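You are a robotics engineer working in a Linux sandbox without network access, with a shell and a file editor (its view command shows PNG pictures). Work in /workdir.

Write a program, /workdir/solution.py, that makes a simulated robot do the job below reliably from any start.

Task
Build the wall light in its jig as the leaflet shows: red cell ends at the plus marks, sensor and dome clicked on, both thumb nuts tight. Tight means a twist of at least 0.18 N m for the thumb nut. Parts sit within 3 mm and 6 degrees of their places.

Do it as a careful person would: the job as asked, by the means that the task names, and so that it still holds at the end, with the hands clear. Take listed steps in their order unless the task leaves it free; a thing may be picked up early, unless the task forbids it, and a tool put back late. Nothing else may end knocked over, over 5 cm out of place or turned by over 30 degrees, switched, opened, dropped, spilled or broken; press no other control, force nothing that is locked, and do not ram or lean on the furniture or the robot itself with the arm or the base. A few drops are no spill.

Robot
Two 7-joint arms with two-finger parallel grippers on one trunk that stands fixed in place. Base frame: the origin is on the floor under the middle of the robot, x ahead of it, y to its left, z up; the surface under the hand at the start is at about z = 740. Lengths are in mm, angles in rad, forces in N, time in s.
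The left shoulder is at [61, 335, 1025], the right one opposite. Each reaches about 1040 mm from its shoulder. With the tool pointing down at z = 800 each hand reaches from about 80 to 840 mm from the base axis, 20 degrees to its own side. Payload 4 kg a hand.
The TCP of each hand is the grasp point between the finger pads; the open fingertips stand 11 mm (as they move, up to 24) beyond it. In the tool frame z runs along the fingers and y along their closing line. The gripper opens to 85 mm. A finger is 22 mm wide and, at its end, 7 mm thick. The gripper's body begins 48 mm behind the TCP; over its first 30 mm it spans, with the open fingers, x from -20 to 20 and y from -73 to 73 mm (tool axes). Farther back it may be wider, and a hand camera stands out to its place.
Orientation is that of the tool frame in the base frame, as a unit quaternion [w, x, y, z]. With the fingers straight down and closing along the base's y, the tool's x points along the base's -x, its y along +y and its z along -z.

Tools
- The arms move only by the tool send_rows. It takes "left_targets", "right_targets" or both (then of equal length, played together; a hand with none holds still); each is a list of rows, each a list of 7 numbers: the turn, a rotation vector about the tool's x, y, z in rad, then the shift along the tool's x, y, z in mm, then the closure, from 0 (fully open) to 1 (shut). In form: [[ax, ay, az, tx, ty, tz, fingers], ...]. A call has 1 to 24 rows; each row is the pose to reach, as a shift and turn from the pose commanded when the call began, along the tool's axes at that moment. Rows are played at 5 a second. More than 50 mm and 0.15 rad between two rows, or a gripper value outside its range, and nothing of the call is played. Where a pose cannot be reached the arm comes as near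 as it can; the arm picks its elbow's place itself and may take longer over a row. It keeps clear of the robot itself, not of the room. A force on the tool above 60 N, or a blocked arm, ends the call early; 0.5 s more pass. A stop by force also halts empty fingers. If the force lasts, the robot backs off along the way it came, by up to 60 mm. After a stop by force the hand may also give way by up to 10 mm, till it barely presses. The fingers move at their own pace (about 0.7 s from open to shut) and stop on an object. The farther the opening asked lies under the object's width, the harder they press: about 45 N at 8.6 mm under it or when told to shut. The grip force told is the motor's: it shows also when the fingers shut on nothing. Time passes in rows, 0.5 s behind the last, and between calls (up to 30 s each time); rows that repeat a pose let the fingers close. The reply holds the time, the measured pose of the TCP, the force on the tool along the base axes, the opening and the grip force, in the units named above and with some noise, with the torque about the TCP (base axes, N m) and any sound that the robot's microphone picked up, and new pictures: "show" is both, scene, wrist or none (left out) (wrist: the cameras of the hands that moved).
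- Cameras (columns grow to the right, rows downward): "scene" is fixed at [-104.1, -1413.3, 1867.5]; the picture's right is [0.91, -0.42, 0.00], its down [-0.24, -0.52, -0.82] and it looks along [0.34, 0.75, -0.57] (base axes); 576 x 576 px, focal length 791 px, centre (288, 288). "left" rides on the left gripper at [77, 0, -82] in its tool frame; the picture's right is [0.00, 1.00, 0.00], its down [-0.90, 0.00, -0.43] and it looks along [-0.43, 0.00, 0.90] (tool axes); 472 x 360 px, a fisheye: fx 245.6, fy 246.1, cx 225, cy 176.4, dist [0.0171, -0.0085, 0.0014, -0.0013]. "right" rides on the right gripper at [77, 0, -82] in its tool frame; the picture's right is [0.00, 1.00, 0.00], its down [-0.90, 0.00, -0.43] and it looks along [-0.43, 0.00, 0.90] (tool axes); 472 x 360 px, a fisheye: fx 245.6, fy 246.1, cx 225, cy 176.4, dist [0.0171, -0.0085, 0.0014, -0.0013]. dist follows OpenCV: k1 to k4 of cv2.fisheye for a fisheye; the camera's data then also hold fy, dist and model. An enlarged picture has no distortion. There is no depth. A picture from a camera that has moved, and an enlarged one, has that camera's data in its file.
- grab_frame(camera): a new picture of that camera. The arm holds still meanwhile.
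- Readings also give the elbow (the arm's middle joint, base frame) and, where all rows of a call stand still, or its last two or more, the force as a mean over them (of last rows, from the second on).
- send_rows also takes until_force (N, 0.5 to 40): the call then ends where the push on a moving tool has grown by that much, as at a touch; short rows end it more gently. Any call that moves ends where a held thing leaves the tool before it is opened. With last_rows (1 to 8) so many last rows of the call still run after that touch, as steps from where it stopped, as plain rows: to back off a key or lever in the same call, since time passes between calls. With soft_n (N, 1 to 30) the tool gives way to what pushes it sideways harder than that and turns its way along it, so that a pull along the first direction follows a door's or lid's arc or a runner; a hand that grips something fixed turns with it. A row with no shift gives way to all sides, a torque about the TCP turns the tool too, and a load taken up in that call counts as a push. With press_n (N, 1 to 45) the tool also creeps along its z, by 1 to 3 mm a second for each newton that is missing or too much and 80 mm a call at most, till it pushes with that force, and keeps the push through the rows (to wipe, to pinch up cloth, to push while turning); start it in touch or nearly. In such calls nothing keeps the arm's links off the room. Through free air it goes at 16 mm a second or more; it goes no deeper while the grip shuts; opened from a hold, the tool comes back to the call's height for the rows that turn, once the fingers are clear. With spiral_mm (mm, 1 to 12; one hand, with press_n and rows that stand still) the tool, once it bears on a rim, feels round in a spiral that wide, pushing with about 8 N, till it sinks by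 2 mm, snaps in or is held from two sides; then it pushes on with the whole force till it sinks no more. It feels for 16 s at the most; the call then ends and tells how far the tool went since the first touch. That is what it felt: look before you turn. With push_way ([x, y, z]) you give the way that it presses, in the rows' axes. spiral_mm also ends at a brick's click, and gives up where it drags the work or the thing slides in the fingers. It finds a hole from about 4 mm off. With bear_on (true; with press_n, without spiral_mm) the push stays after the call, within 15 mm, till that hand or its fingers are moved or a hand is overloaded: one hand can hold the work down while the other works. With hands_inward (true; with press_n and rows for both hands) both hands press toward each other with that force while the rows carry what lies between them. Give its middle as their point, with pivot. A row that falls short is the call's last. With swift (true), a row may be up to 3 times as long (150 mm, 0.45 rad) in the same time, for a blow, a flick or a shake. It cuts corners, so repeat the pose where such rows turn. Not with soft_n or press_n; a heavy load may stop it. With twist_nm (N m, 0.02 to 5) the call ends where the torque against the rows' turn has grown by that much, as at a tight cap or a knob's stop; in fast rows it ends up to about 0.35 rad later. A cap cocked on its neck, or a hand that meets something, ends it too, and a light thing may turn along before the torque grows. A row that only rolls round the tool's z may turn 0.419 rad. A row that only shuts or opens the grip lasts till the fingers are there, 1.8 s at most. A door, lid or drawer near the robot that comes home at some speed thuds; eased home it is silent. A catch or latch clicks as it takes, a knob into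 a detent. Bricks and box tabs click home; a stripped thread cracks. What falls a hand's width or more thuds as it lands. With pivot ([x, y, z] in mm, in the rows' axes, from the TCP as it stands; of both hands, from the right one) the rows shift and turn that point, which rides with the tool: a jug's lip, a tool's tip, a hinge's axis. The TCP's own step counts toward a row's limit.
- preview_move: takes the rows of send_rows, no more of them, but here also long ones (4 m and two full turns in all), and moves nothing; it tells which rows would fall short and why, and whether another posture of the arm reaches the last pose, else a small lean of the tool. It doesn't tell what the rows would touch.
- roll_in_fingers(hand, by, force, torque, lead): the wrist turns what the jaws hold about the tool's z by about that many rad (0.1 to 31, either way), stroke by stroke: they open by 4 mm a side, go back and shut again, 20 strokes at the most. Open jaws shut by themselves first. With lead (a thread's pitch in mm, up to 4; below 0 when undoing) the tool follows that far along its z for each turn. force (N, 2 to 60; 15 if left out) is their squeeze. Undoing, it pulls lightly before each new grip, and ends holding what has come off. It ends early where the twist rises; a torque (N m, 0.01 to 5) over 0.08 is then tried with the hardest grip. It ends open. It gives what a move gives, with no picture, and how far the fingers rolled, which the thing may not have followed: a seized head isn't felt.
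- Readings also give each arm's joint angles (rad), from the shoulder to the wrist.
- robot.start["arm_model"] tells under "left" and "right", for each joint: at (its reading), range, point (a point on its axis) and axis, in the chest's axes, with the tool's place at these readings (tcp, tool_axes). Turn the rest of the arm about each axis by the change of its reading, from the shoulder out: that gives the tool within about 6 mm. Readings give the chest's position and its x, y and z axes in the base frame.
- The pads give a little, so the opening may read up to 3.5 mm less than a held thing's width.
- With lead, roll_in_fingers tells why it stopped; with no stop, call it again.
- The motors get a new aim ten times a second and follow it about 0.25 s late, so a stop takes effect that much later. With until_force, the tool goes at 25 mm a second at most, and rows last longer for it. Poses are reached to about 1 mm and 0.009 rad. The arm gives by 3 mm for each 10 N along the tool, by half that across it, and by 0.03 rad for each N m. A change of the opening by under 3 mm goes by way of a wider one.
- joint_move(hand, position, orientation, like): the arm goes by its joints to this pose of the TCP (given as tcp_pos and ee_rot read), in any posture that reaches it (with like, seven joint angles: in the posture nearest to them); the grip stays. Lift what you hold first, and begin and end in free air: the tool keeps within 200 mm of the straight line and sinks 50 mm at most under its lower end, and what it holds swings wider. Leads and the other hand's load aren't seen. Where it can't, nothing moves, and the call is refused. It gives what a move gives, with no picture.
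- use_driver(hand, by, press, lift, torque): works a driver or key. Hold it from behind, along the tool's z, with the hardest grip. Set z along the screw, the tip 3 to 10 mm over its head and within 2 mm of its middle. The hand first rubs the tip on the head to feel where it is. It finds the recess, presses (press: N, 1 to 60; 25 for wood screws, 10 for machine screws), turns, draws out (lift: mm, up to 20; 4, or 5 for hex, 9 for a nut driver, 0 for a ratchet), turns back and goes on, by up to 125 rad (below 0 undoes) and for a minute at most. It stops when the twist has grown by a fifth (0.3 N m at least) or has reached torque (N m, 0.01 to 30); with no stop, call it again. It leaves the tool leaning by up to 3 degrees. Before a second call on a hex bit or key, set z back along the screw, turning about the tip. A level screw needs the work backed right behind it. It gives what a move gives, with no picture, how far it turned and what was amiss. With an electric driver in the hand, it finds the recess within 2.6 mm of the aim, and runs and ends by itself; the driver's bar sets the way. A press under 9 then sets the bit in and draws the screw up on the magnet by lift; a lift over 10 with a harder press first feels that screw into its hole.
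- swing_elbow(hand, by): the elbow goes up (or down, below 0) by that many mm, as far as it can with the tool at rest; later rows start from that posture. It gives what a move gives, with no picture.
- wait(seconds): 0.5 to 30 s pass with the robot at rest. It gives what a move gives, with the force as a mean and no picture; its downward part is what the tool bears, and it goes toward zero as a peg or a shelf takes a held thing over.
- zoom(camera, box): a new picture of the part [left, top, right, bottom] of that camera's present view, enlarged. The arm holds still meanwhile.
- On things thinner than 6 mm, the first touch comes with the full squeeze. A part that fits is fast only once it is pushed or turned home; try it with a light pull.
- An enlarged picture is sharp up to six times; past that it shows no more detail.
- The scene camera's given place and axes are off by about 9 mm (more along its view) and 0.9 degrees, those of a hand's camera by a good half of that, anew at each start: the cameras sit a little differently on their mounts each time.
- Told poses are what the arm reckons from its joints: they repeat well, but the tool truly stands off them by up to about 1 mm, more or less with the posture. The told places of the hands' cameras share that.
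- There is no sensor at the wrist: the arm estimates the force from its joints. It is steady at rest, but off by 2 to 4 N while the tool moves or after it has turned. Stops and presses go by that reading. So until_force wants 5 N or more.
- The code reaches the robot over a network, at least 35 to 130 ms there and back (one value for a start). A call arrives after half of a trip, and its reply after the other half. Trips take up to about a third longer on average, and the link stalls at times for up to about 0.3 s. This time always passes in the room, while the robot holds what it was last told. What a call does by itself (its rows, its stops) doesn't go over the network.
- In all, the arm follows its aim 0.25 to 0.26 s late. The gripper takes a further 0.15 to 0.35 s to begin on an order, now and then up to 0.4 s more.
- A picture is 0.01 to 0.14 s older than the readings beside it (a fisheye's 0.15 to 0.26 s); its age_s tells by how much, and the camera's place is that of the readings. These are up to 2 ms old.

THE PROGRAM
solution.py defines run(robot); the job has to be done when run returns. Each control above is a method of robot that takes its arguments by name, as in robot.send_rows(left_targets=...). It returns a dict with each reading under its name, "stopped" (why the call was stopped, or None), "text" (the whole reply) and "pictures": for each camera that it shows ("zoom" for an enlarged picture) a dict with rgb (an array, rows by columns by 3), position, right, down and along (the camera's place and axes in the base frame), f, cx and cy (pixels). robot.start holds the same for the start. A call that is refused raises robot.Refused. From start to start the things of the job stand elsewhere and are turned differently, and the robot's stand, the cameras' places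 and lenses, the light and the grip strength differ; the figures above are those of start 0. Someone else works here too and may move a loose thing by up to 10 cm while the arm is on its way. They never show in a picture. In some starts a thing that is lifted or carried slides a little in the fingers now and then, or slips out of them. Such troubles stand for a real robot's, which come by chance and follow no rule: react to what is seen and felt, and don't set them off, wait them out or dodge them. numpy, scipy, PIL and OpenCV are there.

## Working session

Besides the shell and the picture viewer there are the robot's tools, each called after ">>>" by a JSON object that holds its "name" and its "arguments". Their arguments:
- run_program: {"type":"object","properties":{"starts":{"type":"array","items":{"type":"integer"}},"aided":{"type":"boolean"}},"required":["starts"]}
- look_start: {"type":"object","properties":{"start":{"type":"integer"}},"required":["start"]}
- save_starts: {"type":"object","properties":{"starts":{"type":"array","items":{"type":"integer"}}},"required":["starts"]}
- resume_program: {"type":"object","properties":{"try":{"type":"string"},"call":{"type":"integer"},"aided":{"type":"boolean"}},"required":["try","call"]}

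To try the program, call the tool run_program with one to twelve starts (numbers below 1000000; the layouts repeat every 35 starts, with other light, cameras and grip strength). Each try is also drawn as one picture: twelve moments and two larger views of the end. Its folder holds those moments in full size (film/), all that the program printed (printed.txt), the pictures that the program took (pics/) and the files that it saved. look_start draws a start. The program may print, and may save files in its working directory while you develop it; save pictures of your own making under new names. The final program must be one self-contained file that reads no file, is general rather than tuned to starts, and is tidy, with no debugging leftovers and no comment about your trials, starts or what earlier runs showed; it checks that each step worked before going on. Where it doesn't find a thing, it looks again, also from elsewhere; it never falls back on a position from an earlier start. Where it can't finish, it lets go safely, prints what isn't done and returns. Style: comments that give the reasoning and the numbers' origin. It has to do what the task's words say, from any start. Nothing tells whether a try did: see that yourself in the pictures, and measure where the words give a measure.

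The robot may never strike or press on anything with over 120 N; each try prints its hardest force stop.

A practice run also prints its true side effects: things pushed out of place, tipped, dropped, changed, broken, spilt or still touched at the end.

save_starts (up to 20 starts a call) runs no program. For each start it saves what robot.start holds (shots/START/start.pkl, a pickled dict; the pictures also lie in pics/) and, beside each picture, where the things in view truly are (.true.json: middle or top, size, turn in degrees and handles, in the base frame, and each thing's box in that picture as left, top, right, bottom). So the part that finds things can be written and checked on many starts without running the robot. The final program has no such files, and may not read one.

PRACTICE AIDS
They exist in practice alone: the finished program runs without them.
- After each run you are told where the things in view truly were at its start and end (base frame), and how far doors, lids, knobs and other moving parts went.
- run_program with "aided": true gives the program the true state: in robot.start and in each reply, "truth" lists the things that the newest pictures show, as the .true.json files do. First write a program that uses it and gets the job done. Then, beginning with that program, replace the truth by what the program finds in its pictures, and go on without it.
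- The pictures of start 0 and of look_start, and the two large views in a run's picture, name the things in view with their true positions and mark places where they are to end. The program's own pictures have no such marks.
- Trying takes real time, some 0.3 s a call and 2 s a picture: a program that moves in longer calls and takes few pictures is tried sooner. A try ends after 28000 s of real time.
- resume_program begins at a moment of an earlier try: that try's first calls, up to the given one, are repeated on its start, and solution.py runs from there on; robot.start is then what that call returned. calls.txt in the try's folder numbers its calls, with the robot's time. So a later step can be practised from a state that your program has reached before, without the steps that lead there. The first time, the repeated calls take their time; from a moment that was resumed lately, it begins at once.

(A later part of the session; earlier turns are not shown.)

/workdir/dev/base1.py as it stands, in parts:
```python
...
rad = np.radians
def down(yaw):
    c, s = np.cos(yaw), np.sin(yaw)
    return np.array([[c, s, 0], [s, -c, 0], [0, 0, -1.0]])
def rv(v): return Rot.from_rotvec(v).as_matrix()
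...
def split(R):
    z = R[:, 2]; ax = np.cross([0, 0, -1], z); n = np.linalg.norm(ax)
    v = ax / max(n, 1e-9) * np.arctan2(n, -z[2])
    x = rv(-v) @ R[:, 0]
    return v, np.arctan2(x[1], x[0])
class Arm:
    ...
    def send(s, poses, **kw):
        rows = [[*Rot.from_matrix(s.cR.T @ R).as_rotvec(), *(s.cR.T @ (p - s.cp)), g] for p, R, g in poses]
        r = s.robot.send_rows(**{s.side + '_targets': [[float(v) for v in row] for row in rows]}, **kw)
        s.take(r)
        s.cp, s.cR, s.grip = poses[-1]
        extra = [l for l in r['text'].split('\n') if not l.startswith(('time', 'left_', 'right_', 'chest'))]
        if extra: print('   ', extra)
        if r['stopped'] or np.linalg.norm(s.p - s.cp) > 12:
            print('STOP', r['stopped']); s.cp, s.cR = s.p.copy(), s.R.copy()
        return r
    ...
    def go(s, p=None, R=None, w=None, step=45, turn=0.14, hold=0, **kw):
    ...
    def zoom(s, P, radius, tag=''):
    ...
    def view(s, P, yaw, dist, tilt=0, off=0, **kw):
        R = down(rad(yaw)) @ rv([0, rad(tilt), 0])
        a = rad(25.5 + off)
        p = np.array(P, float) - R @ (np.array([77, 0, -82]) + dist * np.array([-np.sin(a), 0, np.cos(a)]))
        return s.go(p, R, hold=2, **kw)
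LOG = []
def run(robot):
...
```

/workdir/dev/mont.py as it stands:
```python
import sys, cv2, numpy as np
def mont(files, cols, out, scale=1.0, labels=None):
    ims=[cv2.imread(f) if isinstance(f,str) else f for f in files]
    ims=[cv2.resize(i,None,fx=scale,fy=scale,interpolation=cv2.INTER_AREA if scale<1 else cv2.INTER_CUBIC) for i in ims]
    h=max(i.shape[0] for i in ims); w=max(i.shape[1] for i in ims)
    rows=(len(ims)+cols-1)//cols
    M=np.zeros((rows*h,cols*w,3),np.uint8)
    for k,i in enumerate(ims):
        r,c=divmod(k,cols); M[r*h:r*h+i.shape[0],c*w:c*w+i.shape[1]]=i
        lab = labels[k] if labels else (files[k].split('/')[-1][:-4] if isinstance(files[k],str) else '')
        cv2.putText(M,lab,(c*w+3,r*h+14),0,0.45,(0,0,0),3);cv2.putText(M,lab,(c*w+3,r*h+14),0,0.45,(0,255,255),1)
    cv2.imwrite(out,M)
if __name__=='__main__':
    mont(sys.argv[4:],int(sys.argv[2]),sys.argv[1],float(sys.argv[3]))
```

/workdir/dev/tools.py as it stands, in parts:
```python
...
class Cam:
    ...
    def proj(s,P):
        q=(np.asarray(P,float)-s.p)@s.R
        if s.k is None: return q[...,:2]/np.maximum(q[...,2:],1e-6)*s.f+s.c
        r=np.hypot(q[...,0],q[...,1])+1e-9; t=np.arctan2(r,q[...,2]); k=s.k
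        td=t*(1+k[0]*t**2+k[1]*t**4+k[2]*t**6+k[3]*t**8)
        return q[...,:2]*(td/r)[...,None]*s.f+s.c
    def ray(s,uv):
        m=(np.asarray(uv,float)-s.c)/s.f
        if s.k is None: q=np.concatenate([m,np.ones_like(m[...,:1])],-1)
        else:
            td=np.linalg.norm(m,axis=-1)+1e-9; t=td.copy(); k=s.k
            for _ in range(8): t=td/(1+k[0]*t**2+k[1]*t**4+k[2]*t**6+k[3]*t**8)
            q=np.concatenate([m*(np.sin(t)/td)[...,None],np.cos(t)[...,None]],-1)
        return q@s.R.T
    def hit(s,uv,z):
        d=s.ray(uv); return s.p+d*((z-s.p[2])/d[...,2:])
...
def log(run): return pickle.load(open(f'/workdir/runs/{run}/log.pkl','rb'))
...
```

View /workdir/tmp/m.png

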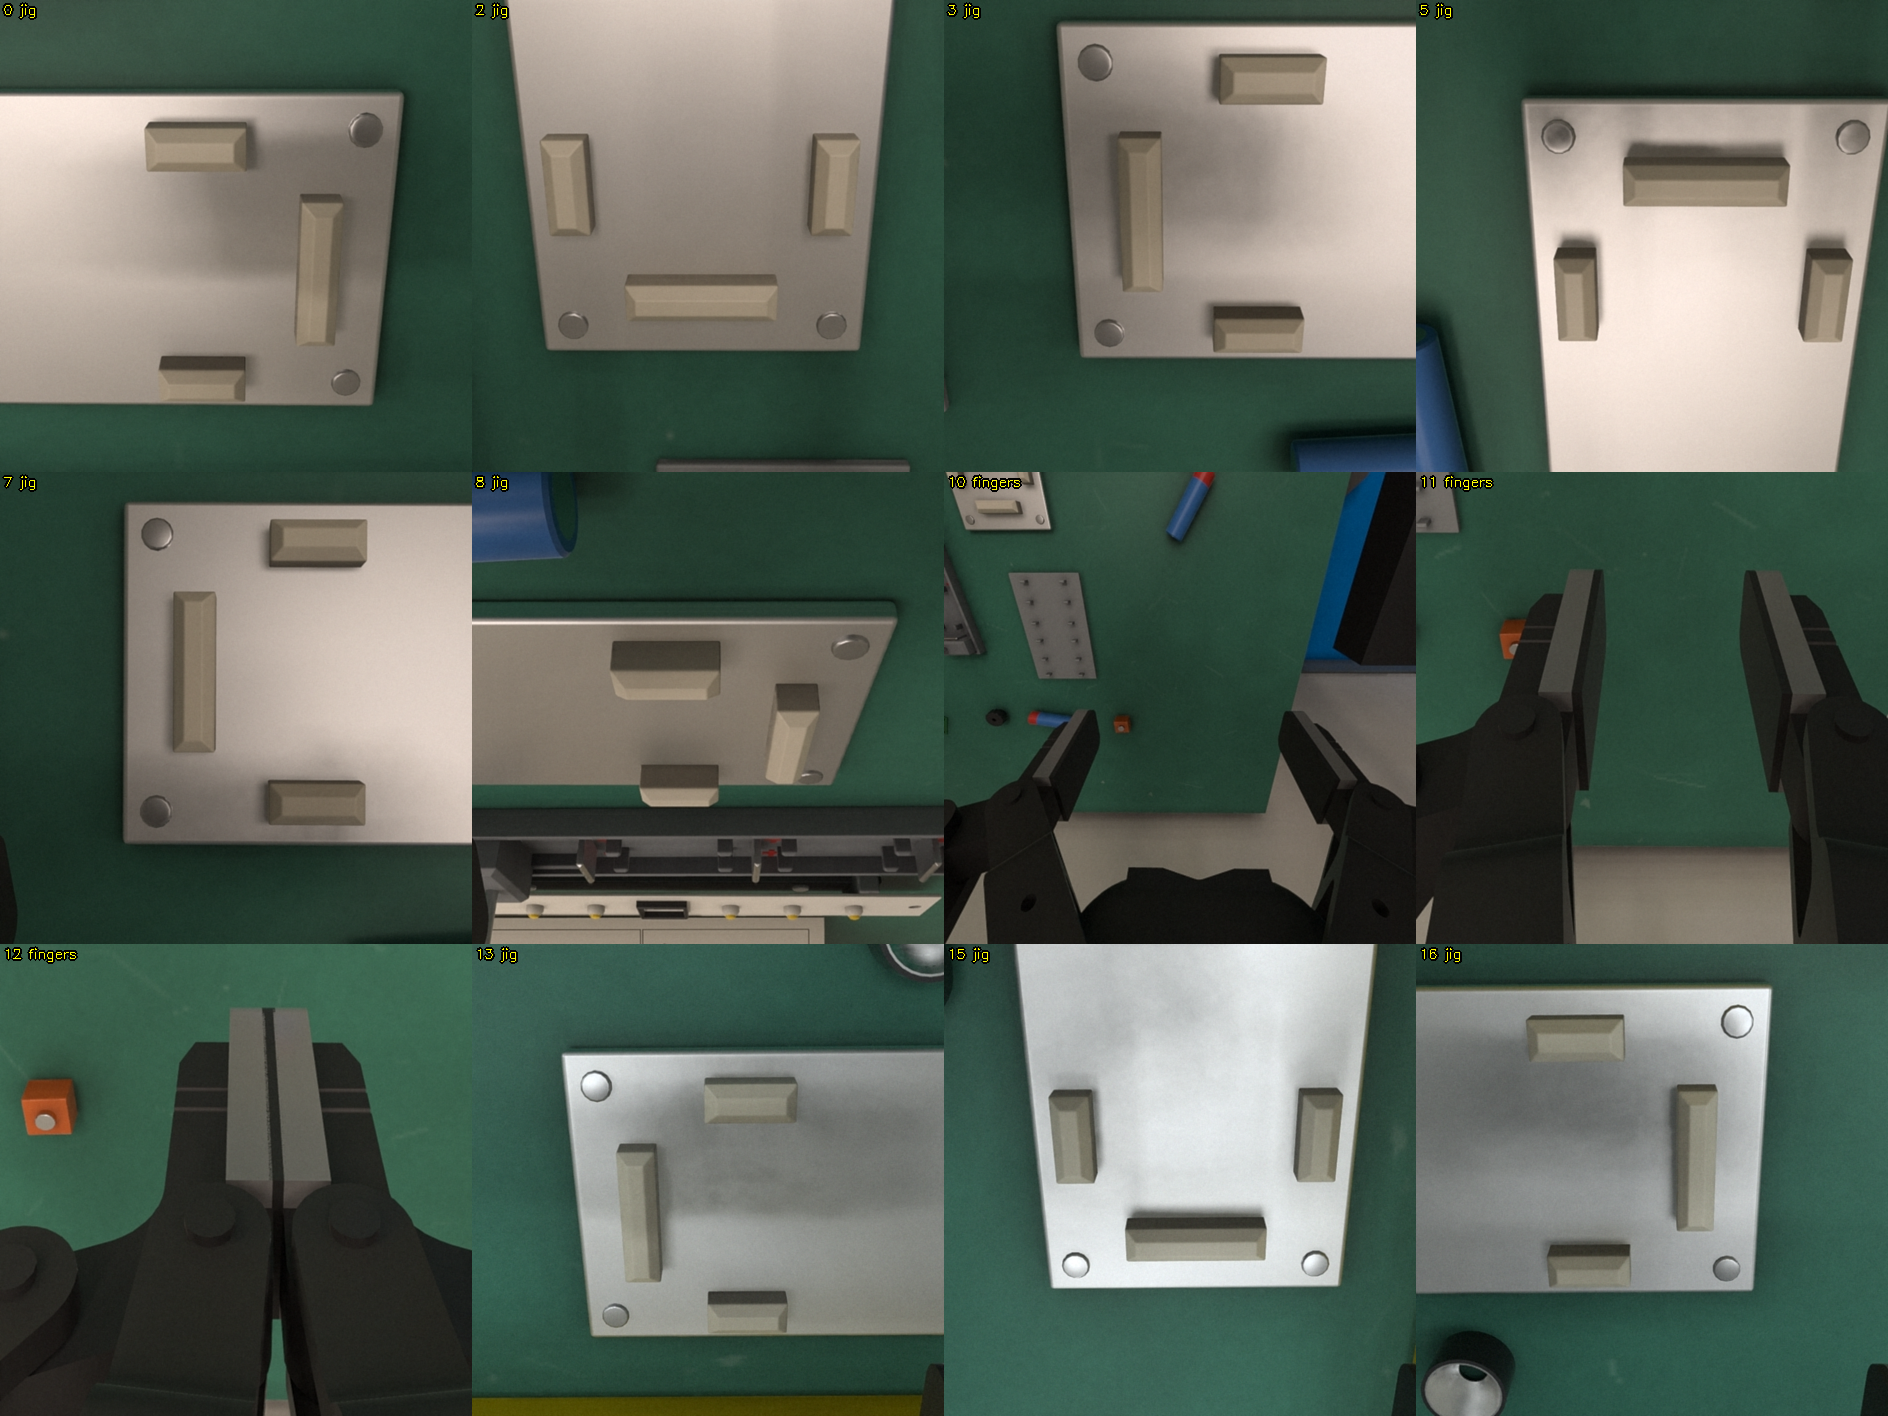

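```bash
cd /workdir; cat > dev/vis0.py <<'EOF'
from tools import *
from scipy.ndimage import map_coordinates
def pose(p=(0,0,0), r=(0,0,0)):
    T=np.eye(4); T[:3,3]=p; r=np.asarray(r,float); T[:3,:3]=r if r.ndim==2 else cv2.Rodrigues(r)[0]; return T
def delta(x): return pose(x[:3],x[3:6])
inv=np.linalg.inv
def apply(T,P): return np.asarray(P,float)@T[:3,:3].T+T[:3,3]
def unit(v): return v/(np.linalg.norm(v,axis=-1,keepdims=True)+1e-12)
def rect(lx,ly,z,x=0,y=0): return np.array([[x+a*lx/2,y+b*ly/2,z] for a,b in ((1,-1),(1,1),(-1,1),(-1,-1))],float)
def disc(d,z,x=0,y=0,n=32):
    a=np.arange(n)*2*np.pi/n; r=d/2/np.cos(np.pi/n)
    return np.c_[x+r*np.cos(a),y+r*np.sin(a),np.full(n,z)]
class Shape:
    counts=None
    def __init__(s,step=1.5): s.step=step; s.E=[]; s.solids=[]
    def loft(s,*rings,foot=True,T=None,seen=True,solid=True):
        V=np.array(rings,float)
        if T is not None: V=apply(T,V)
        W=np.roll(V,-1,1)
        side=unit(np.cross(W[:-1]-V[:-1],V[1:]-V[:-1]))
        up=np.broadcast_to(unit(np.cross(V[0,1]-V[0,0],V[0,2]-V[0,1])),V[:1].shape)
        N=np.concatenate([-up,side,up])
        if seen:
            k=0 if foot else 1
            s.E.append(np.stack([V,W,N[:-1],N[1:]],2)[k:].reshape(-1,4,3))
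            s.E.append(np.stack([V[:-1],V[1:],side,np.roll(side,1,1)],2).reshape(-1,4,3))
        n=np.r_[N[0,:1],side.reshape(-1,3),N[-1,:1]]; p=np.r_[V[0,:1],V[:-1].reshape(-1,3),V[-1,:1]]
        if solid: s.solids.append((n,(n*p).sum(1)))
        return s
    def mark(s,ring,T=None,closed=True):
        up=np.broadcast_to([0,0,1.],ring.shape)
        if T is not None: ring=apply(T,ring); up=up@T[:3,:3].T
        E=np.stack([ring,np.roll(ring,-1,0),up,0*up],1)
        s.E.append(E if closed else E[:-1]); return s
    def done(s,counts=None):
        E=np.concatenate(s.E); L=np.linalg.norm(E[:,1]-E[:,0],axis=1)
        s.counts=np.clip(np.round(L/s.step),1,60).astype(int) if counts is None else counts
        u=np.concatenate([(np.arange(k)+.5)/k for k in s.counts])[:,None]; E=np.repeat(E,s.counts,0)
        s.P=E[:,0]+u*(E[:,1]-E[:,0]); s.t=unit(E[:,1]-E[:,0]); s.a,s.b=E[:,2],E[:,3]; s.sharp=(s.a*s.b).sum(1)<0.82
        return s
    def hides(s,P,eye):
        d=unit(eye-P); out=np.zeros(len(P),bool)
        for n,h in s.solids:
            den=d@n.T; t=(h-0.05-P@n.T)/np.where(abs(den)<1e-9,1e-9,den)
            out|=np.maximum(np.where(den<0,t,0).max(1),0)<np.where(den>=0,t,1e9).min(1)
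        return out
    def visible(s,eye):
        v=eye-s.P; a=(v*s.a).sum(1)>0; b=(v*s.b).sum(1)>0
        i=np.flatnonzero((a!=b)|(a&s.sharp))
        return i[~s.hides(s.P[i],eye)]
class View(Cam):
    def __init__(s,d,fix=None):
        super().__init__(d,fix); s.T=pose(s.p,s.R)
        s.im=cv2.GaussianBlur(np.sqrt(s.rgb.astype(np.float32)+8)*16,(0,0),0.8)
    def pix(s,q):
        return s.proj(apply(s.T,q))
    def sample(s,uv): 
        uv=uv.astype(np.float32); return cv2.remap(s.im,uv[...,0],uv[...,1],cv2.INTER_CUBIC,borderMode=cv2.BORDER_REPLICATE)
    def match(s,shape,M,reach,mask=None):
        i=shape.visible(inv(M)[:3,3]); q=apply(M,shape.P[i]); u=s.pix(q)
        h,w=s.rgb.shape[:2]; ok=(q[:,2]>20)&(u>3).all(1)&(u<[w-4,h-4]).all(1)
        if mask is not None: ok&=~mask(q)
        i,u=i[ok],u[ok]
        if not len(i): return i,u,u,np.zeros(0)
        t=unit(s.pix(apply(M,shape.P[i]+0.1*shape.t[i]))-u); n=t[:,::-1]*[1,-1]
        k=np.arange(-np.ceil(reach)-1.5,np.ceil(reach)+1.6,0.5)
        pr=sum(s.sample(u[:,None]+k[None,:,None]*n[:,None]+a*t[:,None]) for a in (-1.5,0,1.5))/3
        g=np.linalg.norm(pr[:,2:]-pr[:,:-2],axis=2); l,c,r=g[:,:-2],g[:,1:-1],g[:,2:]; k=k[2:-2]
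        j=np.argmax(np.where((c>=l)&(c>r),c/(c+8),0)*np.exp(-.5*(k/reach*1.5)**2),1); a=np.arange(len(j))
        l,c,r=l[a,j],c[a,j],r[a,j]
        off=k[j]+0.25*(r-l)/np.maximum(2*c-l-r,1e-6)
        wt=np.where((c>=l)&(c>r),c**2/(c**2+25),0); off=np.where(wt>0,off,reach)
        return i,u+off[:,None]*n,n,wt
def adjust(build,x0,sigma,reaches=(12,8,5,3,2,2,2),verbose=True):
    """build(x, counts) -> list of (view, shape, M[, mask])"""
    x=np.array(x0,float); sigma=np.array(sigma,float); free=np.flatnonzero(sigma>0)
    for reach in reaches:
        B=build(x); ms=[b[0].match(b[1],b[2],reach,*b[3:]) for b in B]
        def res(x): return np.concatenate([((b[0].pix(apply(b[2],b[1].P[i]))-u)*n).sum(1) for b,(i,u,n,w) in zip(build(x),ms)])
        r=res(x); w0=np.concatenate([m[3] for m in ms])
        J=np.array([(res(x+np.eye(len(x))[k]*sigma[k]*1e-3)-r)/1e-3 for k in free]).T
        d=np.zeros(len(free))
        for _ in range(6):
            w=w0/(1+((r+J@d)/(reach/3.5))**2)
            H=J.T@(J*w[:,None])+np.eye(len(free))
            d=-np.linalg.solve(H,J.T@(w*r)+((x-x0)[free]/sigma[free]))
        x[free]+=d*sigma[free]
    r=res(x); k=np.cumsum([len(m[0]) for m in ms])[:-1]
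    if verbose: print('med',[round(float(np.median(abs(a[b>.5]))),2) if (b>.5).any() else None for a,b in zip(np.split(r,k),np.split(w0,k))])
    return x
def overlay(B,cols=4,scale=1,out='/workdir/tmp/m.png'):
    ims={}
    for v,sh,M,*m in B:
        if id(v) not in ims: ims[id(v)]=cv2.resize(v.rgb[:,:,::-1],None,fx=scale,fy=scale,interpolation=cv2.INTER_CUBIC)
        im=ims[id(v)]; q=apply(M,sh.P[sh.visible(inv(M)[:3,3])]); q=q[q[:,2]>20]
        if m: q=q[~m[0](q)]
        for u in (v.pix(q)+.5)*scale-.5:
            if 0<=u[0]<im.shape[1]-1 and 0<=u[1]<im.shape[0]-1: im[int(round(u[1])),int(round(u[0]))]=(255,0,255)
    mont(list(ims.values()),cols,out,1,[str(i) for i in range(len(ims))])
class Dims:
    def __init__(s,fn,**d):
        s.fn=fn; s.names=list(d); s.x0=np.array(list(d.values()),float); s.counts=fn(**d).done().counts; s.cache={}
    def __call__(s,x):
        k=tuple(x)
        if k not in s.cache:
            if len(s.cache)>50: s.cache.clear()
            s.cache[k]=s.fn(**dict(zip(s.names,x))).done(s.counts)
        return s.cache[k]
    def show(s,x): print({n:round(float(v),2) for n,v in zip(s.names,x)})
def tri(*obs):
    A=np.zeros((3,3)); b=np.zeros(3)
    for v,uv in obs:
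        d=unit(v.ray(uv)); Q=np.eye(3)-np.outer(d,d); A+=Q; b+=Q@v.p
    return np.linalg.solve(A,b)
EOF
cd dev; python3 - <<'EOF'
from vis0 import *
from scipy.optimize import least_squares
L=log('006_start3')
# screws, hand-picked, for a first calibration
o={0:[(365,129),(346,382)],2:[(831-472,325),(573-472,325)],3:[(1109-944,332),(1095-944,62)],5:[(1558-1416,136),(1853-1416,137)],7:[(155,811-472),(157,534-472)],8:[(850-472,647-472),(809-472,777-472)]}
def f(x): return np.concatenate([(Cam(L[i],x[:6]).proj(x[6:].reshape(2,3))-o[i]).ravel() for i in o])
r=least_squares(f,np.r_[np.zeros(6),540,290,745,610,290,745]); print(r.x,r.fun)
v=View(L[7],r.x[:6])
print(v.hit([(124,504-472),(124,843-472)],744), v.hit([(174,592-472),(216,752-472),(270,519-472),(367,562-472),(268,785-472),(365,825-472)],752))
EOF
```

```text
[ -4.149   0.87   12.928  -0.002  -0.009  -0.01  547.241 294.756 747.966 616.634 295.091 748.344] [ 1.471  0.738  0.131 -0.034  0.188  0.223  0.372  0.269 -1.006 -0.066 -0.875 -0.149  0.052 -0.81  -0.449 -0.399  1.622  0.869  1.042 -0.493 -1.632 -0.172 -0.803  0.151]
[[625.159 304.42  744.   ]
 [538.475 303.537 744.   ]] [[601.549 290.589 752.   ]
 [562.716 279.924 752.   ]
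 [619.496 267.451 752.   ]
 [609.312 243.786 752.   ]
 [554.824 267.157 752.   ]
 [545.366 243.42  752.   ]]
```

```bash
cd /workdir/dev; cat > cal1.py <<'EOF'
from vis0 import *
def jig(pl=328,pw=88,bh=6,ch=3,cw=3,ex=145.5,el=40,bw=10,sx=115,sy=32.5,sl=24,sd=9,scx=155,scy=35,pz=-0.3):
    s=Shape(1.5)
    s.mark(rect(pl,pw,pz))
    for a in (1,-1):
        s.loft(rect(bw,el,0,a*ex),rect(bw,el,bh,a*ex),rect(bw-2*cw,el-2*cw,bh+ch,a*ex))
        for b in (1,-1):
            s.loft(rect(sl,bw,0,a*sx,b*sy),rect(sl,bw,bh,a*sx,b*sy),rect(sl-2*cw,bw-2*cw,bh+ch,a*sx,b*sy))
            s.mark(disc(sd,0.6,a*scx,b*scy,16))
    return s
D=Dims(jig,pl=328,pw=88,bh=6,ch=3,cw=3,ex=145.5,el=40,bw=10,sx=115,sy=32.5,sl=24,sd=9,scx=155,scy=35,pz=-.3)
if __name__=='__main__':
  for run in ('006_start3','006_start38'):
    L=log(run); V=[View(d) for d in L if d['tag']=='jig']
    f0=[v.f.copy() for v in V]
    def build(x):
        sh=D(x[20:]); T=pose([582,140,746],[0,0,np.pi/2])@delta(x[:6])
        for v,f in zip(V,f0): v.f=f*(1+x[18+(v.d['side']=='right')])
        return [(v,sh,inv(v.T@delta(x[6:12] if v.d['side']=='left' else x[12:18]))@T) for v in V]
    x0=np.r_[np.zeros(20),D.x0]; s6=[9,9,9,.02,.02,.02]
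    x=adjust(build,x0,np.r_[9,9,1,0,0,.01,s6,s6,0,0,0*D.x0],(50,40,30,20,14,10,6,4))
    x=adjust(build,x,np.r_[s6,s6,s6,0.01,0.01,1+0*D.x0],(6,4,3,2,2))
    print(x[:6],'\n',x[6:12],'\n',x[12:18],x[18:20]*100); D.show(x[20:])
    np.save(f'../tmp/cal_{run[4:]}.npy',x)
  overlay(build(x),6,1)
EOF
time python3 cal1.py
```

```text
med [1.48, 0.99, 1.07, 1.8, 0.49, 1.21, 1.17, 0.77, 0.85, 1.35, 0.63, 1.09, 1.16, 1.05, 1.01, 0.7, 0.78, 1.12]
med [0.24, 0.63, 0.28, 0.55, 0.4, 0.3, 0.36, 0.64, 1.98, 0.35, 0.57, 0.32, 0.5, 0.68, 0.17, 0.25, 0.31, 0.64]
[ 0.285 -0.461  0.011 -0.004 -0.004  0.   ] 
 [-3.793  1.652  6.047  0.002 -0.012 -0.005] 
 [ 5.323 -0.703 -5.879 -0.012 -0.001  0.005] [ 1.052 -0.444]
{'pl': 328.04, 'pw': 87.89, 'bh': 7.86, 'ch': 2.91, 'cw': 2.87, 'ex': 145.16, 'el': 39.77, 'bw': 10.27, 'sx': 114.46, 'sy': 32.71, 'sl': 23.82, 'sd': 8.4, 'scx': 155.33, 'scy': 35.9, 'pz': -0.67}
med [0.78, 0.71, 0.95, 0.98, 0.62, 1.34, 1.17, 1.26, 1.31, 0.85, 0.78, 1.08, 0.86, 0.93, 0.93, 0.81, 0.86, 0.92]
med [0.66, 0.59, 0.46, 0.5, 0.55, 0.5, 0.33, 0.76, 0.92, 0.53, 0.76, 0.31, 0.44, 0.77, 0.23, 0.31, 0.4, 0.37]
[-0.564 -0.155  0.334  0.    -0.009 -0.003] 
 [  3.042   5.263 -10.085  -0.001   0.003  -0.004] 
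 [-0.202 -3.12   8.624 -0.003 -0.006 -0.006] [ 0.959 -0.048]
{'pl': 328.87, 'pw': 87.96, 'bh': 7.83, 'ch': 2.88, 'cw': 2.87, 'ex': 145.51, 'el': 39.77, 'bw': 10.28, 'sx': 114.85, 'sy': 32.72, 'sl': 23.88, 'sd': 8.36, 'scx': 155.76, 'scy': 35.92, 'pz': -0.61}
real	0m5.218s
user	0m6.427s
sys	0m0.228s
```

View /workdir/tmp/m.png

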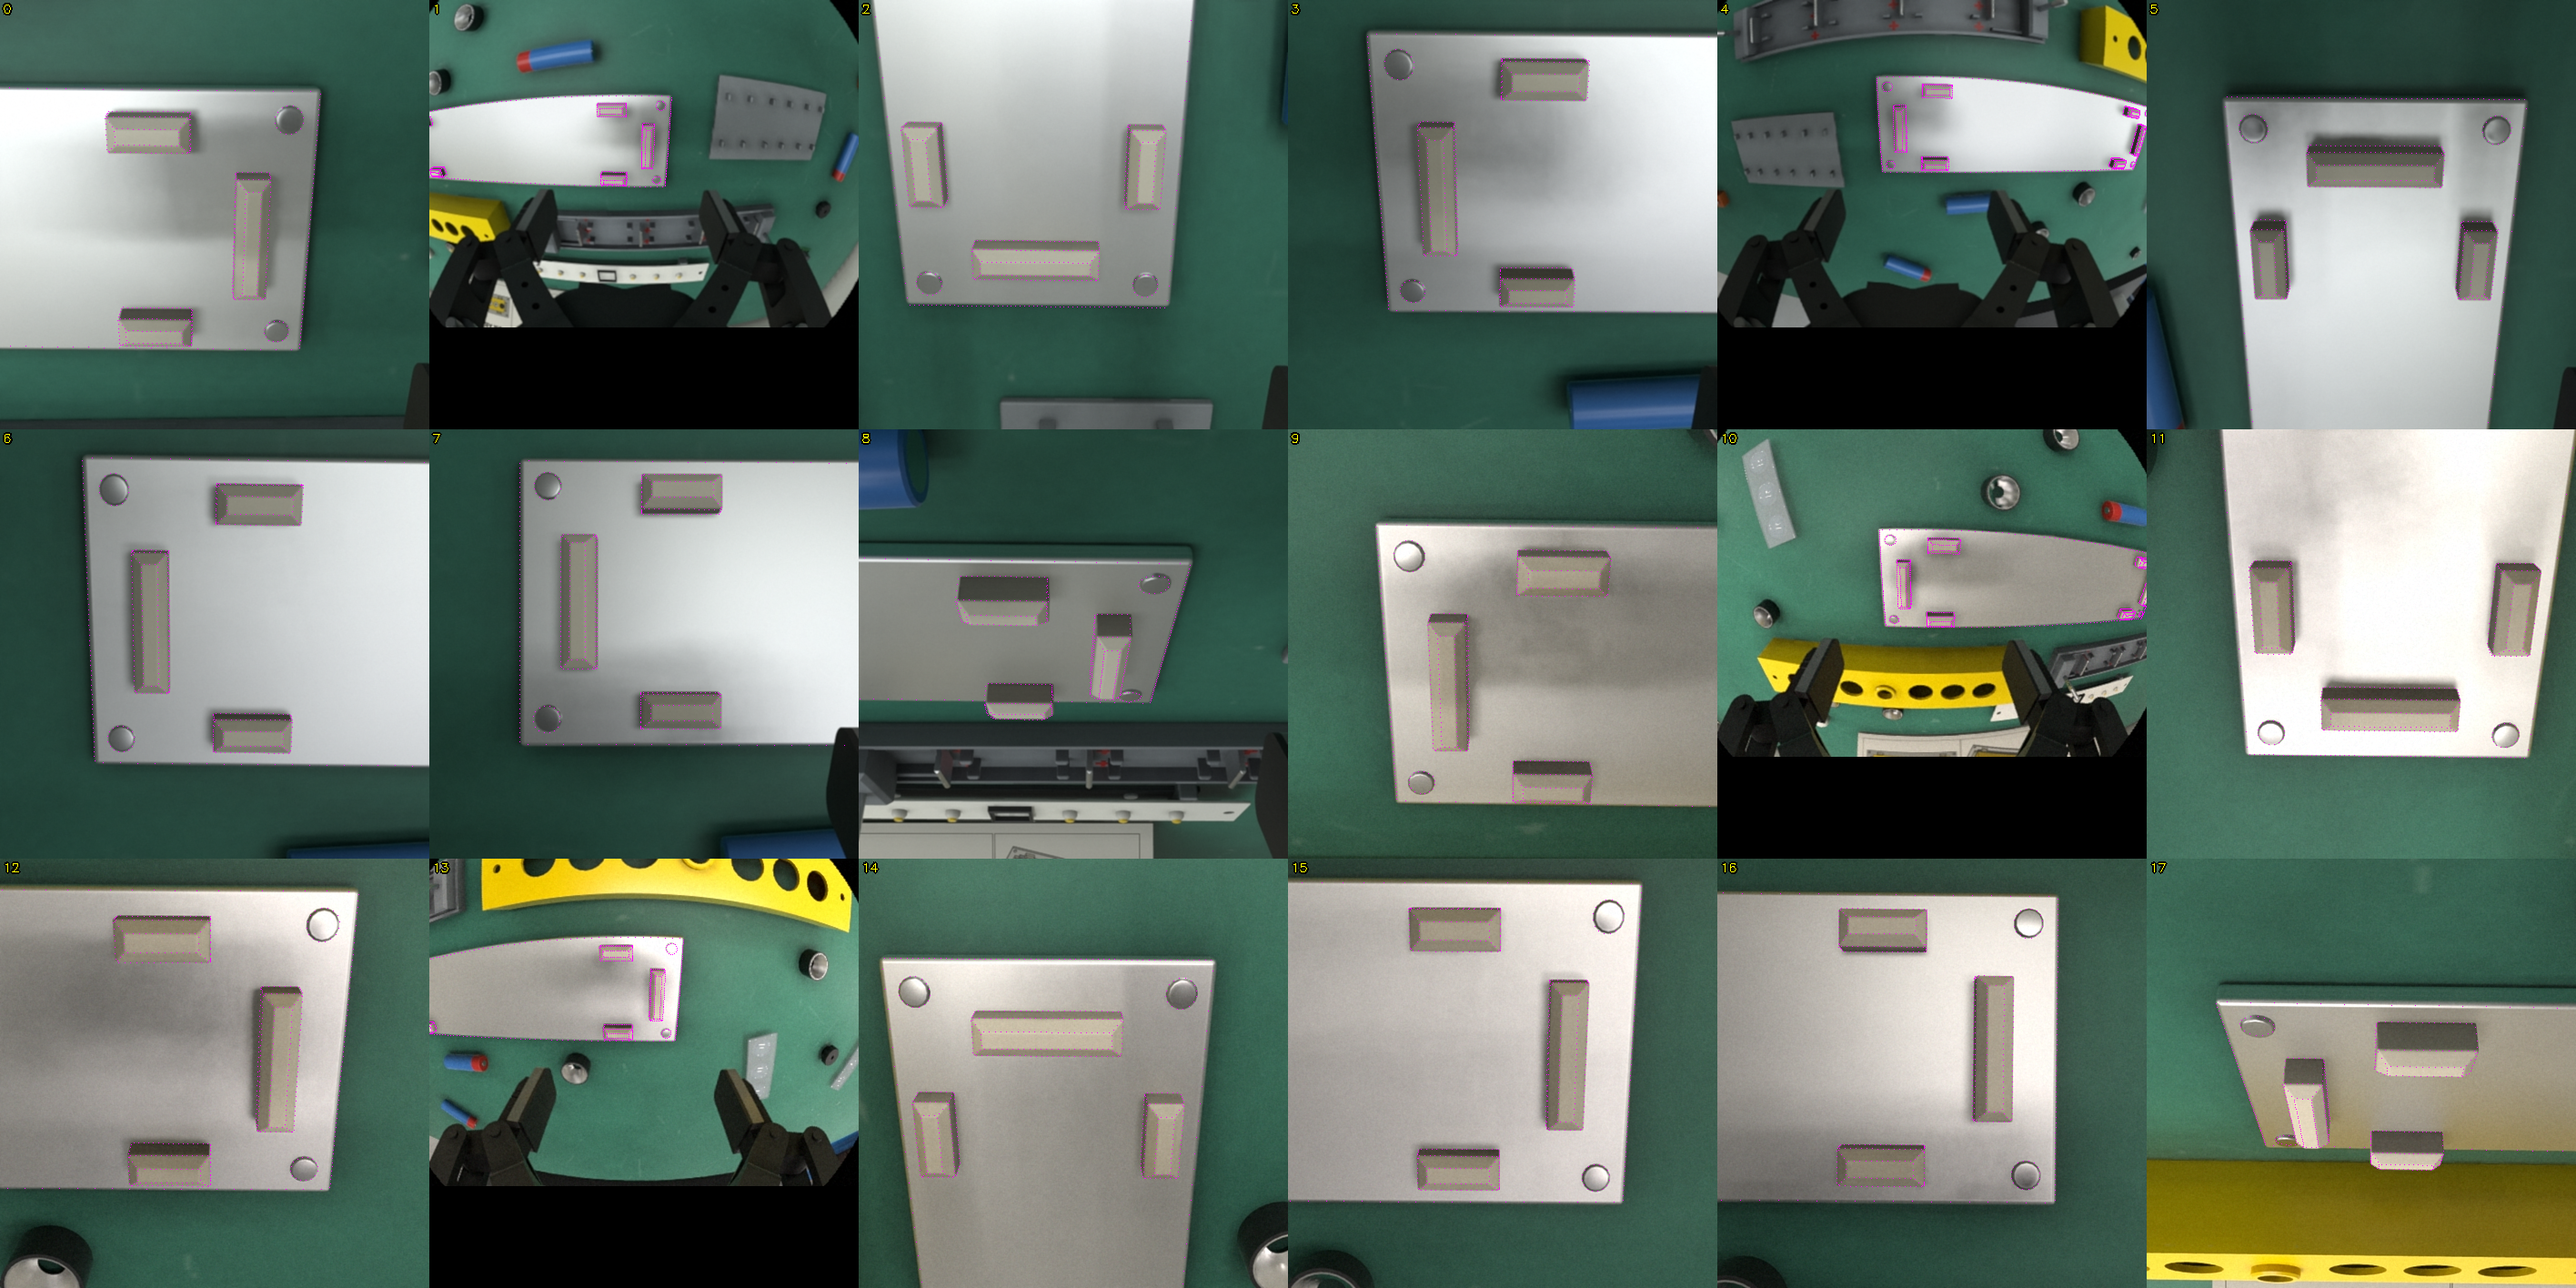

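```bash
cd /workdir/dev; cat > cal2.py <<'EOF'
from cal1 import *
def pads(x0=11,zt=24.2,zb=-13,th=6.5,y0=0,gap=0.5):
    s=Shape(0.7)
    T=pose([x0,0,0],[0,np.pi/2,0])
    s.mark(np.array([[-zb,y0+th,0],[-zt,y0+th,0],[-zt,y0-th,0],[-zb,y0-th,0]]),T)
    return s
DP=Dims(pads,x0=11,zt=24.2,zb=-13,th=6.5,y0=0)
for run in ('006_start3','006_start38'):
  X=np.load(f'../tmp/cal_{run[4:]}.npy')
  for side in ('left','right'):
   for sf in (0,0.02):
    L=log(run); V=[View(d) for d in L if d['tag']=='jig' and d['side']==side and 'dist' not in d]
    f0=[v.f.copy() for v in V]
    def build(x):
        sh=D(x[13:]); T=pose([582,140,746],[0,0,np.pi/2])@delta(x[:6])
        for v,f in zip(V,f0): v.f=f*(1+x[12])
        return [(v,sh,inv(v.T@delta(x[6:12]))@T) for v in V]
    x0=np.r_[np.zeros(6),X[6:12] if side=='left' else X[12:18],0,X[20:]]; s6=[9,9,9,.02,.02,.02]
    sd=1+0*D.x0; sd[0]=0; x0[13]=328
    x=adjust(build,x0,np.r_[s6,s6,sf,sd],(12,8,6,4,3,2,2,2))
    print(run,side,x[:6],x[6:12],x[12]*100); D.show(x[13:])
    M=np.mean([inv(pose(v.d['tp'],v.d['tR']))@v.T for v in V],0)@delta(x[6:12]); print('  mount',M[:3,3],M[:3,2])
    v=View([d for d in L if d['tag']=='fingers' and d['side']==side][-1]); v.f=v.f*(1+x[12])
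    y=adjust(lambda y:[(v,DP(y),inv(M))],DP.x0,[0,2,2,1,1],(25,15,10,6,3,2),False); DP.show(y)
EOF
time python3 cal2.py
```

```text
med [0.3, 0.31, 0.43, 0.31, 0.52, 0.69, 0.95]
006_start3 left [ 0.3   -3.928  3.696  0.002  0.014  0.029] [-6.203  1.818  9.445  0.001  0.004 -0.029] 0.0
{'pl': 328.0, 'pw': 86.62, 'bh': 7.57, 'ch': 2.89, 'cw': 2.87, 'ex': 145.04, 'el': 39.29, 'bw': 10.15, 'sx': 114.82, 'sy': 32.26, 'sl': 23.52, 'sd': 8.32, 'scx': 155.23, 'scy': 35.44, 'pz': -0.94}
  mount [ 71.121  -6.201 -75.4  ] [-0.428  0.004  0.904]
{'x0': 11.0, 'zt': 19.3, 'zb': -14.09, 'th': 5.55, 'y0': -0.25}
med [0.24, 0.29, 0.42, 0.35, 0.37, 0.49, 1.43]
006_start3 left [ 0.198 -4.499  2.954  0.002  0.01   0.033] [-6.45   2.8    7.041  0.007  0.006 -0.034] 1.9121780613357446
{'pl': 328.0, 'pw': 86.33, 'bh': 7.67, 'ch': 2.91, 'cw': 2.87, 'ex': 145.16, 'el': 39.1, 'bw': 10.14, 'sx': 115.07, 'sy': 32.15, 'sl': 23.4, 'sd': 8.24, 'scx': 155.27, 'scy': 35.28, 'pz': -1.08}
  mount [ 71.269  -6.449 -77.992] [-0.423  0.006  0.906]
{'x0': 11.0, 'zt': 18.72, 'zb': -15.05, 'th': 5.54, 'y0': -0.22}
med [0.32, 0.18, 0.62, 0.19, 0.18, 0.25, 0.5]
006_start3 right [ 0.414 -0.25  -0.608 -0.004 -0.     0.002] [ 5.047 -0.447 -6.098 -0.01   0.     0.003] 0.0
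{'pl': 328.0, 'pw': 87.66, 'bh': 7.84, 'ch': 2.87, 'cw': 2.86, 'ex': 145.29, 'el': 39.67, 'bw': 10.24, 'sx': 114.59, 'sy': 32.62, 'sl': 23.79, 'sd': 8.38, 'scx': 155.41, 'scy': 35.83, 'pz': -0.8}
  mount [ 79.843   4.895 -85.878] [-0.44  -0.     0.898]
{'x0': 11.0, 'zt': 21.39, 'zb': -12.38, 'th': 5.61, 'y0': -0.24}
med [0.32, 0.2, 0.59, 0.19, 0.16, 0.23, 0.54]
006_start3 right [ 0.469 -0.346 -0.554 -0.004 -0.001  0.001] [ 5.101 -0.166 -6.789 -0.009  0.     0.003] 0.5138083921475213
{'pl': 328.0, 'pw': 87.55, 'bh': 7.85, 'ch': 2.85, 'cw': 2.86, 'ex': 145.32, 'el': 39.6, 'bw': 10.23, 'sx': 114.68, 'sy': 32.57, 'sl': 23.75, 'sd': 8.36, 'scx': 155.43, 'scy': 35.78, 'pz': -0.79}
  mount [ 79.888   4.95  -86.623] [-0.438 -0.001  0.899]
{'x0': 11.0, 'zt': 21.23, 'zb': -12.63, 'th': 5.61, 'y0': -0.24}
med [0.67, 0.51, 0.28, 0.36, 0.3, 0.35, 0.51]
006_start38 left [ 0.113  3.123  0.671 -0.    -0.008 -0.028] [  5.57    4.753 -10.304  -0.006  -0.012   0.018] 0.0
{'pl': 328.0, 'pw': 88.42, 'bh': 7.98, 'ch': 2.9, 'cw': 2.87, 'ex': 144.83, 'el': 40.07, 'bw': 10.31, 'sx': 114.04, 'sy': 32.99, 'sl': 24.04, 'sd': 8.46, 'scx': 155.13, 'scy': 36.17, 'pz': -0.19}
  mount [ 76.95    5.629 -94.28 ] [-0.435 -0.011  0.9  ]
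{'x0': 11.0, 'zt': 18.27, 'zb': -15.83, 'th': 5.75, 'y0': 0.68}
med [0.71, 0.5, 0.3, 0.38, 0.27, 0.37, 0.5]
006_start38 left [ 0.167  3.049  0.77  -0.001 -0.007 -0.028] [ 5.463  4.422 -9.526 -0.007 -0.011  0.017] -0.5642651521364118
{'pl': 328.0, 'pw': 88.55, 'bh': 7.96, 'ch': 2.95, 'cw': 2.88, 'ex': 144.8, 'el': 40.14, 'bw': 10.33, 'sx': 113.95, 'sy': 33.04, 'sl': 24.08, 'sd': 8.47, 'scx': 155.11, 'scy': 36.22, 'pz': -0.18}
  mount [ 76.914   5.521 -93.435] [-0.437 -0.011  0.9  ]
{'x0': 11.0, 'zt': 18.48, 'zb': -15.53, 'th': 5.76, 'y0': 0.64}
med [0.44, 0.22, 0.4, 0.24, 0.22, 0.26, 0.29]
006_start38 right [-0.951 -1.462 -0.356  0.    -0.004 -0.013] [ 0.698 -3.033  8.942 -0.002 -0.011  0.002] 0.0
{'pl': 328.0, 'pw': 87.68, 'bh': 7.81, 'ch': 2.89, 'cw': 2.86, 'ex': 145.25, 'el': 39.71, 'bw': 10.25, 'sx': 114.54, 'sy': 32.66, 'sl': 23.81, 'sd': 8.41, 'scx': 155.4, 'scy': 35.87, 'pz': -0.74}
  mount [ 75.666   0.822 -71.508] [-0.432 -0.011  0.902]
{'x0': 11.0, 'zt': 21.43, 'zb': -12.44, 'th': 5.63, 'y0': 0.49}
med [0.44, 0.22, 0.41, 0.26, 0.24, 0.25, 0.31]
006_start38 right [-0.927 -1.438 -0.367  0.    -0.004 -0.013] [ 0.672 -2.929  8.628 -0.001 -0.011  0.001] 0.2280050101897997
{'pl': 328.0, 'pw': 87.65, 'bh': 7.81, 'ch': 2.89, 'cw': 2.86, 'ex': 145.27, 'el': 39.68, 'bw': 10.25, 'sx': 114.57, 'sy': 32.65, 'sl': 23.79, 'sd': 8.4, 'scx': 155.41, 'scy': 35.85, 'pz': -0.74}
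  mount [ 75.708   0.796 -71.835] [-0.431 -0.011  0.902]
{'x0': 11.0, 'zt': 21.36, 'zb': -12.57, 'th': 5.63, 'y0': 0.48}
real	0m4.293s
user	0m8.270s
sys	0m0.096s
```

```bash
cd /workdir/dev; cat > cal3.py <<'EOF'
from cal1 import *
def pads(x0=11,zt=21.4,zb=-12.4,th=5.62,y0=0):
    s=Shape(0.3)
    s.mark(np.array([[-zb,y0+th,0],[-zt,y0+th,0],[-zt,y0-th,0],[-zb,y0-th,0]]),pose([x0,0,0],[0,np.pi/2,0]))
    return s
PADS=pads().done()
if __name__=='__main__':
 out={}
 for run in ('006_start3','006_start38'):
  X=np.load(f'../tmp/cal_{run[4:]}.npy')
  for side in ('left','right'):
    L=log(run); V=[View(d) for d in L if d['tag']=='jig' and d['side']==side and d['q'][5]>0.2]
    M0=np.mean([inv(pose(v.d['tp'],v.d['tR']))@v.T for v in V],0)
    vf=View([d for d in L if d['tag']=='fingers' and d['side']==side][-1])
    def build(x):
        sh=D(x[12:]); T=pose([582,140,746],[0,0,np.pi/2])@delta(x[:6])
        return [(v,sh,inv(v.T@delta(x[6:12]))@T) for v in V]+[(vf,PADS,inv(M0@delta(x[6:12])))]*3
    x0=np.r_[np.zeros(6),X[6:12] if side=='left' else X[12:18],X[20:]]; s6=[9,9,9,.02,.02,.02]
    sd=1+0*D.x0; sd[0]=0; x0[12]=328
    x=adjust(build,x0,np.r_[9,9,9,1e-4,1e-4,.02,s6,sd],(20,12,8,6,4,3,2,2,2))
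    print(run,side,x[:6],x[6:12]); D.show(x[12:])
    M=M0@delta(x[6:12]); print('  mount',M[:3,3],M[:3,2],M[:3,0], 'told',M0[:3,3],M0[:3,2],M0[:3,0]); out[run[9:],side]=x[6:12]
 pickle.dump(out,open('../tmp/cal.pkl','wb'))
 c=Cam('../runs/005_start3/pics/035_zoom.png',out['3','right']); print('nut',c.hit((1678-1416,611-472),752))
 c=Cam('../runs/005_start3/pics/016_left.png',out['3','left']); print('nut',c.hit((311,1023-944),752))
EOF
python3 cal3.py
```

```text
med [0.18, 0.53, 0.21, 0.41, 0.31, 0.22, 0.25, 0.05, 0.05, 0.05]
006_start3 left [ 0.348 -0.869 -0.856 -0.     0.     0.004] [-4.322  0.539  9.816  0.    -0.009 -0.008]
{'pl': 328.0, 'pw': 88.22, 'bh': 6.31, 'ch': 1.5, 'cw': 0.01, 'ex': 144.94, 'el': 39.66, 'bw': 10.27, 'sx': 114.41, 'sy': 32.63, 'sl': 23.73, 'sd': 8.38, 'scx': 155.13, 'scy': 35.8, 'pz': -1.23}
  mount [ 72.244  -4.312 -74.505] [-0.43  -0.009  0.903] [0.002 1.    0.011] told [ 76.943   0.016 -83.136] [-0.43  -0.001  0.903] [-0.002  1.    -0.   ]
med [0.4, 0.52, 0.34, 0.47, 0.59, 0.17, 0.26, 0.25, 0.57, 0.1, 0.1, 0.1]
006_start3 right [ 0.327 -0.997 -0.651 -0.     0.    -0.004] [ 5.857 -0.396 -6.302 -0.01  -0.004  0.008]
{'pl': 328.0, 'pw': 87.88, 'bh': 7.81, 'ch': 2.93, 'cw': 2.87, 'ex': 145.26, 'el': 39.72, 'bw': 10.27, 'sx': 114.54, 'sy': 32.67, 'sl': 23.83, 'sd': 8.39, 'scx': 155.38, 'scy': 35.84, 'pz': -0.86}
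  mount [ 79.909   5.721 -86.005] [-0.439 -0.004  0.898] [-0.011  1.    -0.   ] told [ 76.851  -0.14  -80.485] [-0.43  -0.001  0.903] [-0.002  1.    -0.   ]
med [0.43, 0.47, 0.4, 0.29, 0.52, 0.3, 0.2, 0.13, 0.13, 0.13]
006_start38 left [-0.016 -3.1   -0.652  0.    -0.     0.021] [ 1.011  3.832 -5.265 -0.003  0.016 -0.024]
{'pl': 328.0, 'pw': 87.4, 'bh': 6.41, 'ch': 1.41, 'cw': -0.06, 'ex': 144.91, 'el': 39.52, 'bw': 10.12, 'sx': 114.6, 'sy': 32.55, 'sl': 23.84, 'sd': 8.36, 'scx': 155.18, 'scy': 35.7, 'pz': -0.07}
  mount [ 75.598   1.025 -89.486] [-0.432  0.016  0.902] [ 0.029  1.    -0.004] told [ 76.793   0.016 -83.084] [-0.43   0.     0.903] [ 0.  1. -0.]
med [0.54, 0.61, 0.19, 0.6, 0.75, 0.15, 0.44, 0.24, 0.31, 0.16, 0.16, 0.16]
006_start38 right [-0.84   0.39  -0.862 -0.     0.     0.001] [-0.993 -2.948  8.996 -0.001 -0.001 -0.01 ]
{'pl': 328.0, 'pw': 87.69, 'bh': 7.81, 'ch': 2.91, 'cw': 2.86, 'ex': 145.23, 'el': 39.72, 'bw': 10.24, 'sx': 114.57, 'sy': 32.65, 'sl': 23.75, 'sd': 8.39, 'scx': 155.43, 'scy': 35.85, 'pz': -0.77}
  mount [ 75.619  -0.914 -71.475] [-0.432 -0.001  0.902] [0.009 1.    0.006] told [ 76.828   0.08  -80.865] [-0.43   0.     0.903] [0. 1. 0.]
nut [ 515.054 -228.369  752.   ]
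nut [672.301 544.618 752.   ]
```

```bash
cd /workdir; sed -i 's/^LOG = \[\]/LOG = []\n_out = open("out.txt", "w")\nimport builtins\ndef print(*a): builtins.print(*a, file=_out, flush=True)/' dev/base1.py; sed -i "s/if not l.startswith(('time', 'left_', 'right_', 'chest'))/if not l.startswith(('time', 'left_', 'right_', 'chest', 'left joints allow', 'right joints allow'))/" dev/base1.py; cat dev/base1.py > solution.py; cat >> solution.py <<'EOF'
def main(robot, L, R):
    R.go([400,-400,1000], down(rad(90)))
    def cal(a):
        for P,y in (([582,270,745],-90),([582,10,745],-90),([582,10,745],90),([582,270,745],90))[::a.sign]:
            if np.hypot(*(np.array(P)-a.sh)[:2])>700: P=[582,230,745]; Q=[582,270,745]; a.view(P,y,190,tilt=8*np.sign(y),off=-5); P=Q
            else: a.view(P,y,190,off=-5)
            a.zoom(P,60,'jig')
        a.go([450,400*a.sign,900], w=0, hold=4); a.zoom(a.p-[0,0,5],25,'fingers'); a.go(w=85)
    def two(a,P,rad_,tag,views=((90,0,150,0),(180,-25,150,10))):
        for y,t,d,o in views:
            a.view(P,y,d,tilt=t,off=o); a.zoom(P,rad_,tag)
    cal(L)
    two(L,[686,405,755],48,'case',((180,-12,185,0),(-90,0,185,5),(0,0,175,-15)))
    two(L,[688,304,750],48,'case',((0,0,175,-15),))
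    two(L,[690,203,755],48,'case',((0,0,175,-15),(90,0,185,5),(-90,0,185,-5),(180,-12,185,0)))
    two(L,[765,240,755],40,'strip',((180,-20,185,0),(-90,0,175,-20)))
    two(L,[765,345,755],40,'strip',((180,-20,185,0),(0,15,175,-15)))
    two(L,[775,564,748],28,'board',((0,15,150,-5),(-150,-25,150,10)))
    two(L,[672,545,748],20,'nut',((-150,-25,150,10),(0,0,150,-5)))
    two(L,[591,550,748],40,'cell',((0,0,150,0),(90,0,150,0)))
    two(L,[489,558,748],20,'sensor',((90,0,150,-10),(-40,0,170,15)))
    L.go([489,558,800],down(rad(-88)),w=40); L.go([489,558,766],hold=1); L.go(w=12,hold=4); L.go([489,558,860],hold=2); L.zoom(L.p-[0,0,15],25,'held sensor')
    L.go([450,400,1000])
    cal(R)
    two(R,[683,-25,778],45,'hood',((90,0,170,-10),(180,-25,170,10)))
    two(R,[683,-130,778],45,'hood',((180,-25,170,10),(0,0,170,-10)))
    two(R,[618,-155,748],22,'cup',((90,0,160,-20),(180,-15,170,12)))
    two(R,[501,-123,745],55,'lens',((90,0,160,-20),(100,-15,170,12)))
    two(R,[808,-141,748],20,'dome',((180,-30,160,5),))
    Rt=down(rad(194))@rv([0,rad(-12),0]); c=np.array([808,-141,747.])-Rt[:,2]*20
    R.go(c+[-5,0,50],Rt,w=45); R.go(c,hold=1,until_force=10); R.go(w=18,hold=4); R.go(c+[-20,0,90],hold=2); R.zoom(R.p+R.R[:,2]*15,25,'held dome')
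    def show(tag,rad_):
        R.go([520,-150,950],down(rad(90)))
        R.go([520,40,900],down(rad(90))@rv([0,rad(95),0]),hold=2)
        P=R.p+R.R[:,2]*22
        L.view(P,90,190,tilt=-30,off=-8); L.zoom(P,rad_,tag)
        L.view(P+[0,0,0],90,190,tilt=0,off=-25); L.zoom(P,rad_,tag)
        L.go([450,300,1050])
        R.go([520,-150,950],down(rad(90)))
    show('under dome',25)
    R.go([420,-100,830]); Rt=down(rad(90))@rv([0,rad(-12),0]); R.go(np.array([420,-100,747.5])-Rt[:,2]*20,Rt,until_force=8); R.go(w=50,hold=3); R.go([420,-100,830])
    R.go([501,-123,800],down(rad(14))); R.go([501,-123,760],until_force=6,step=5); R.go(R.p+[0,0,1.5],hold=2); R.go(w=26,hold=4); R.go([501,-123,840],hold=2); R.zoom(R.p-[0,0,15],55,'held lens')
    show('under lens',55)
EOF
```

```text
(no output)
```

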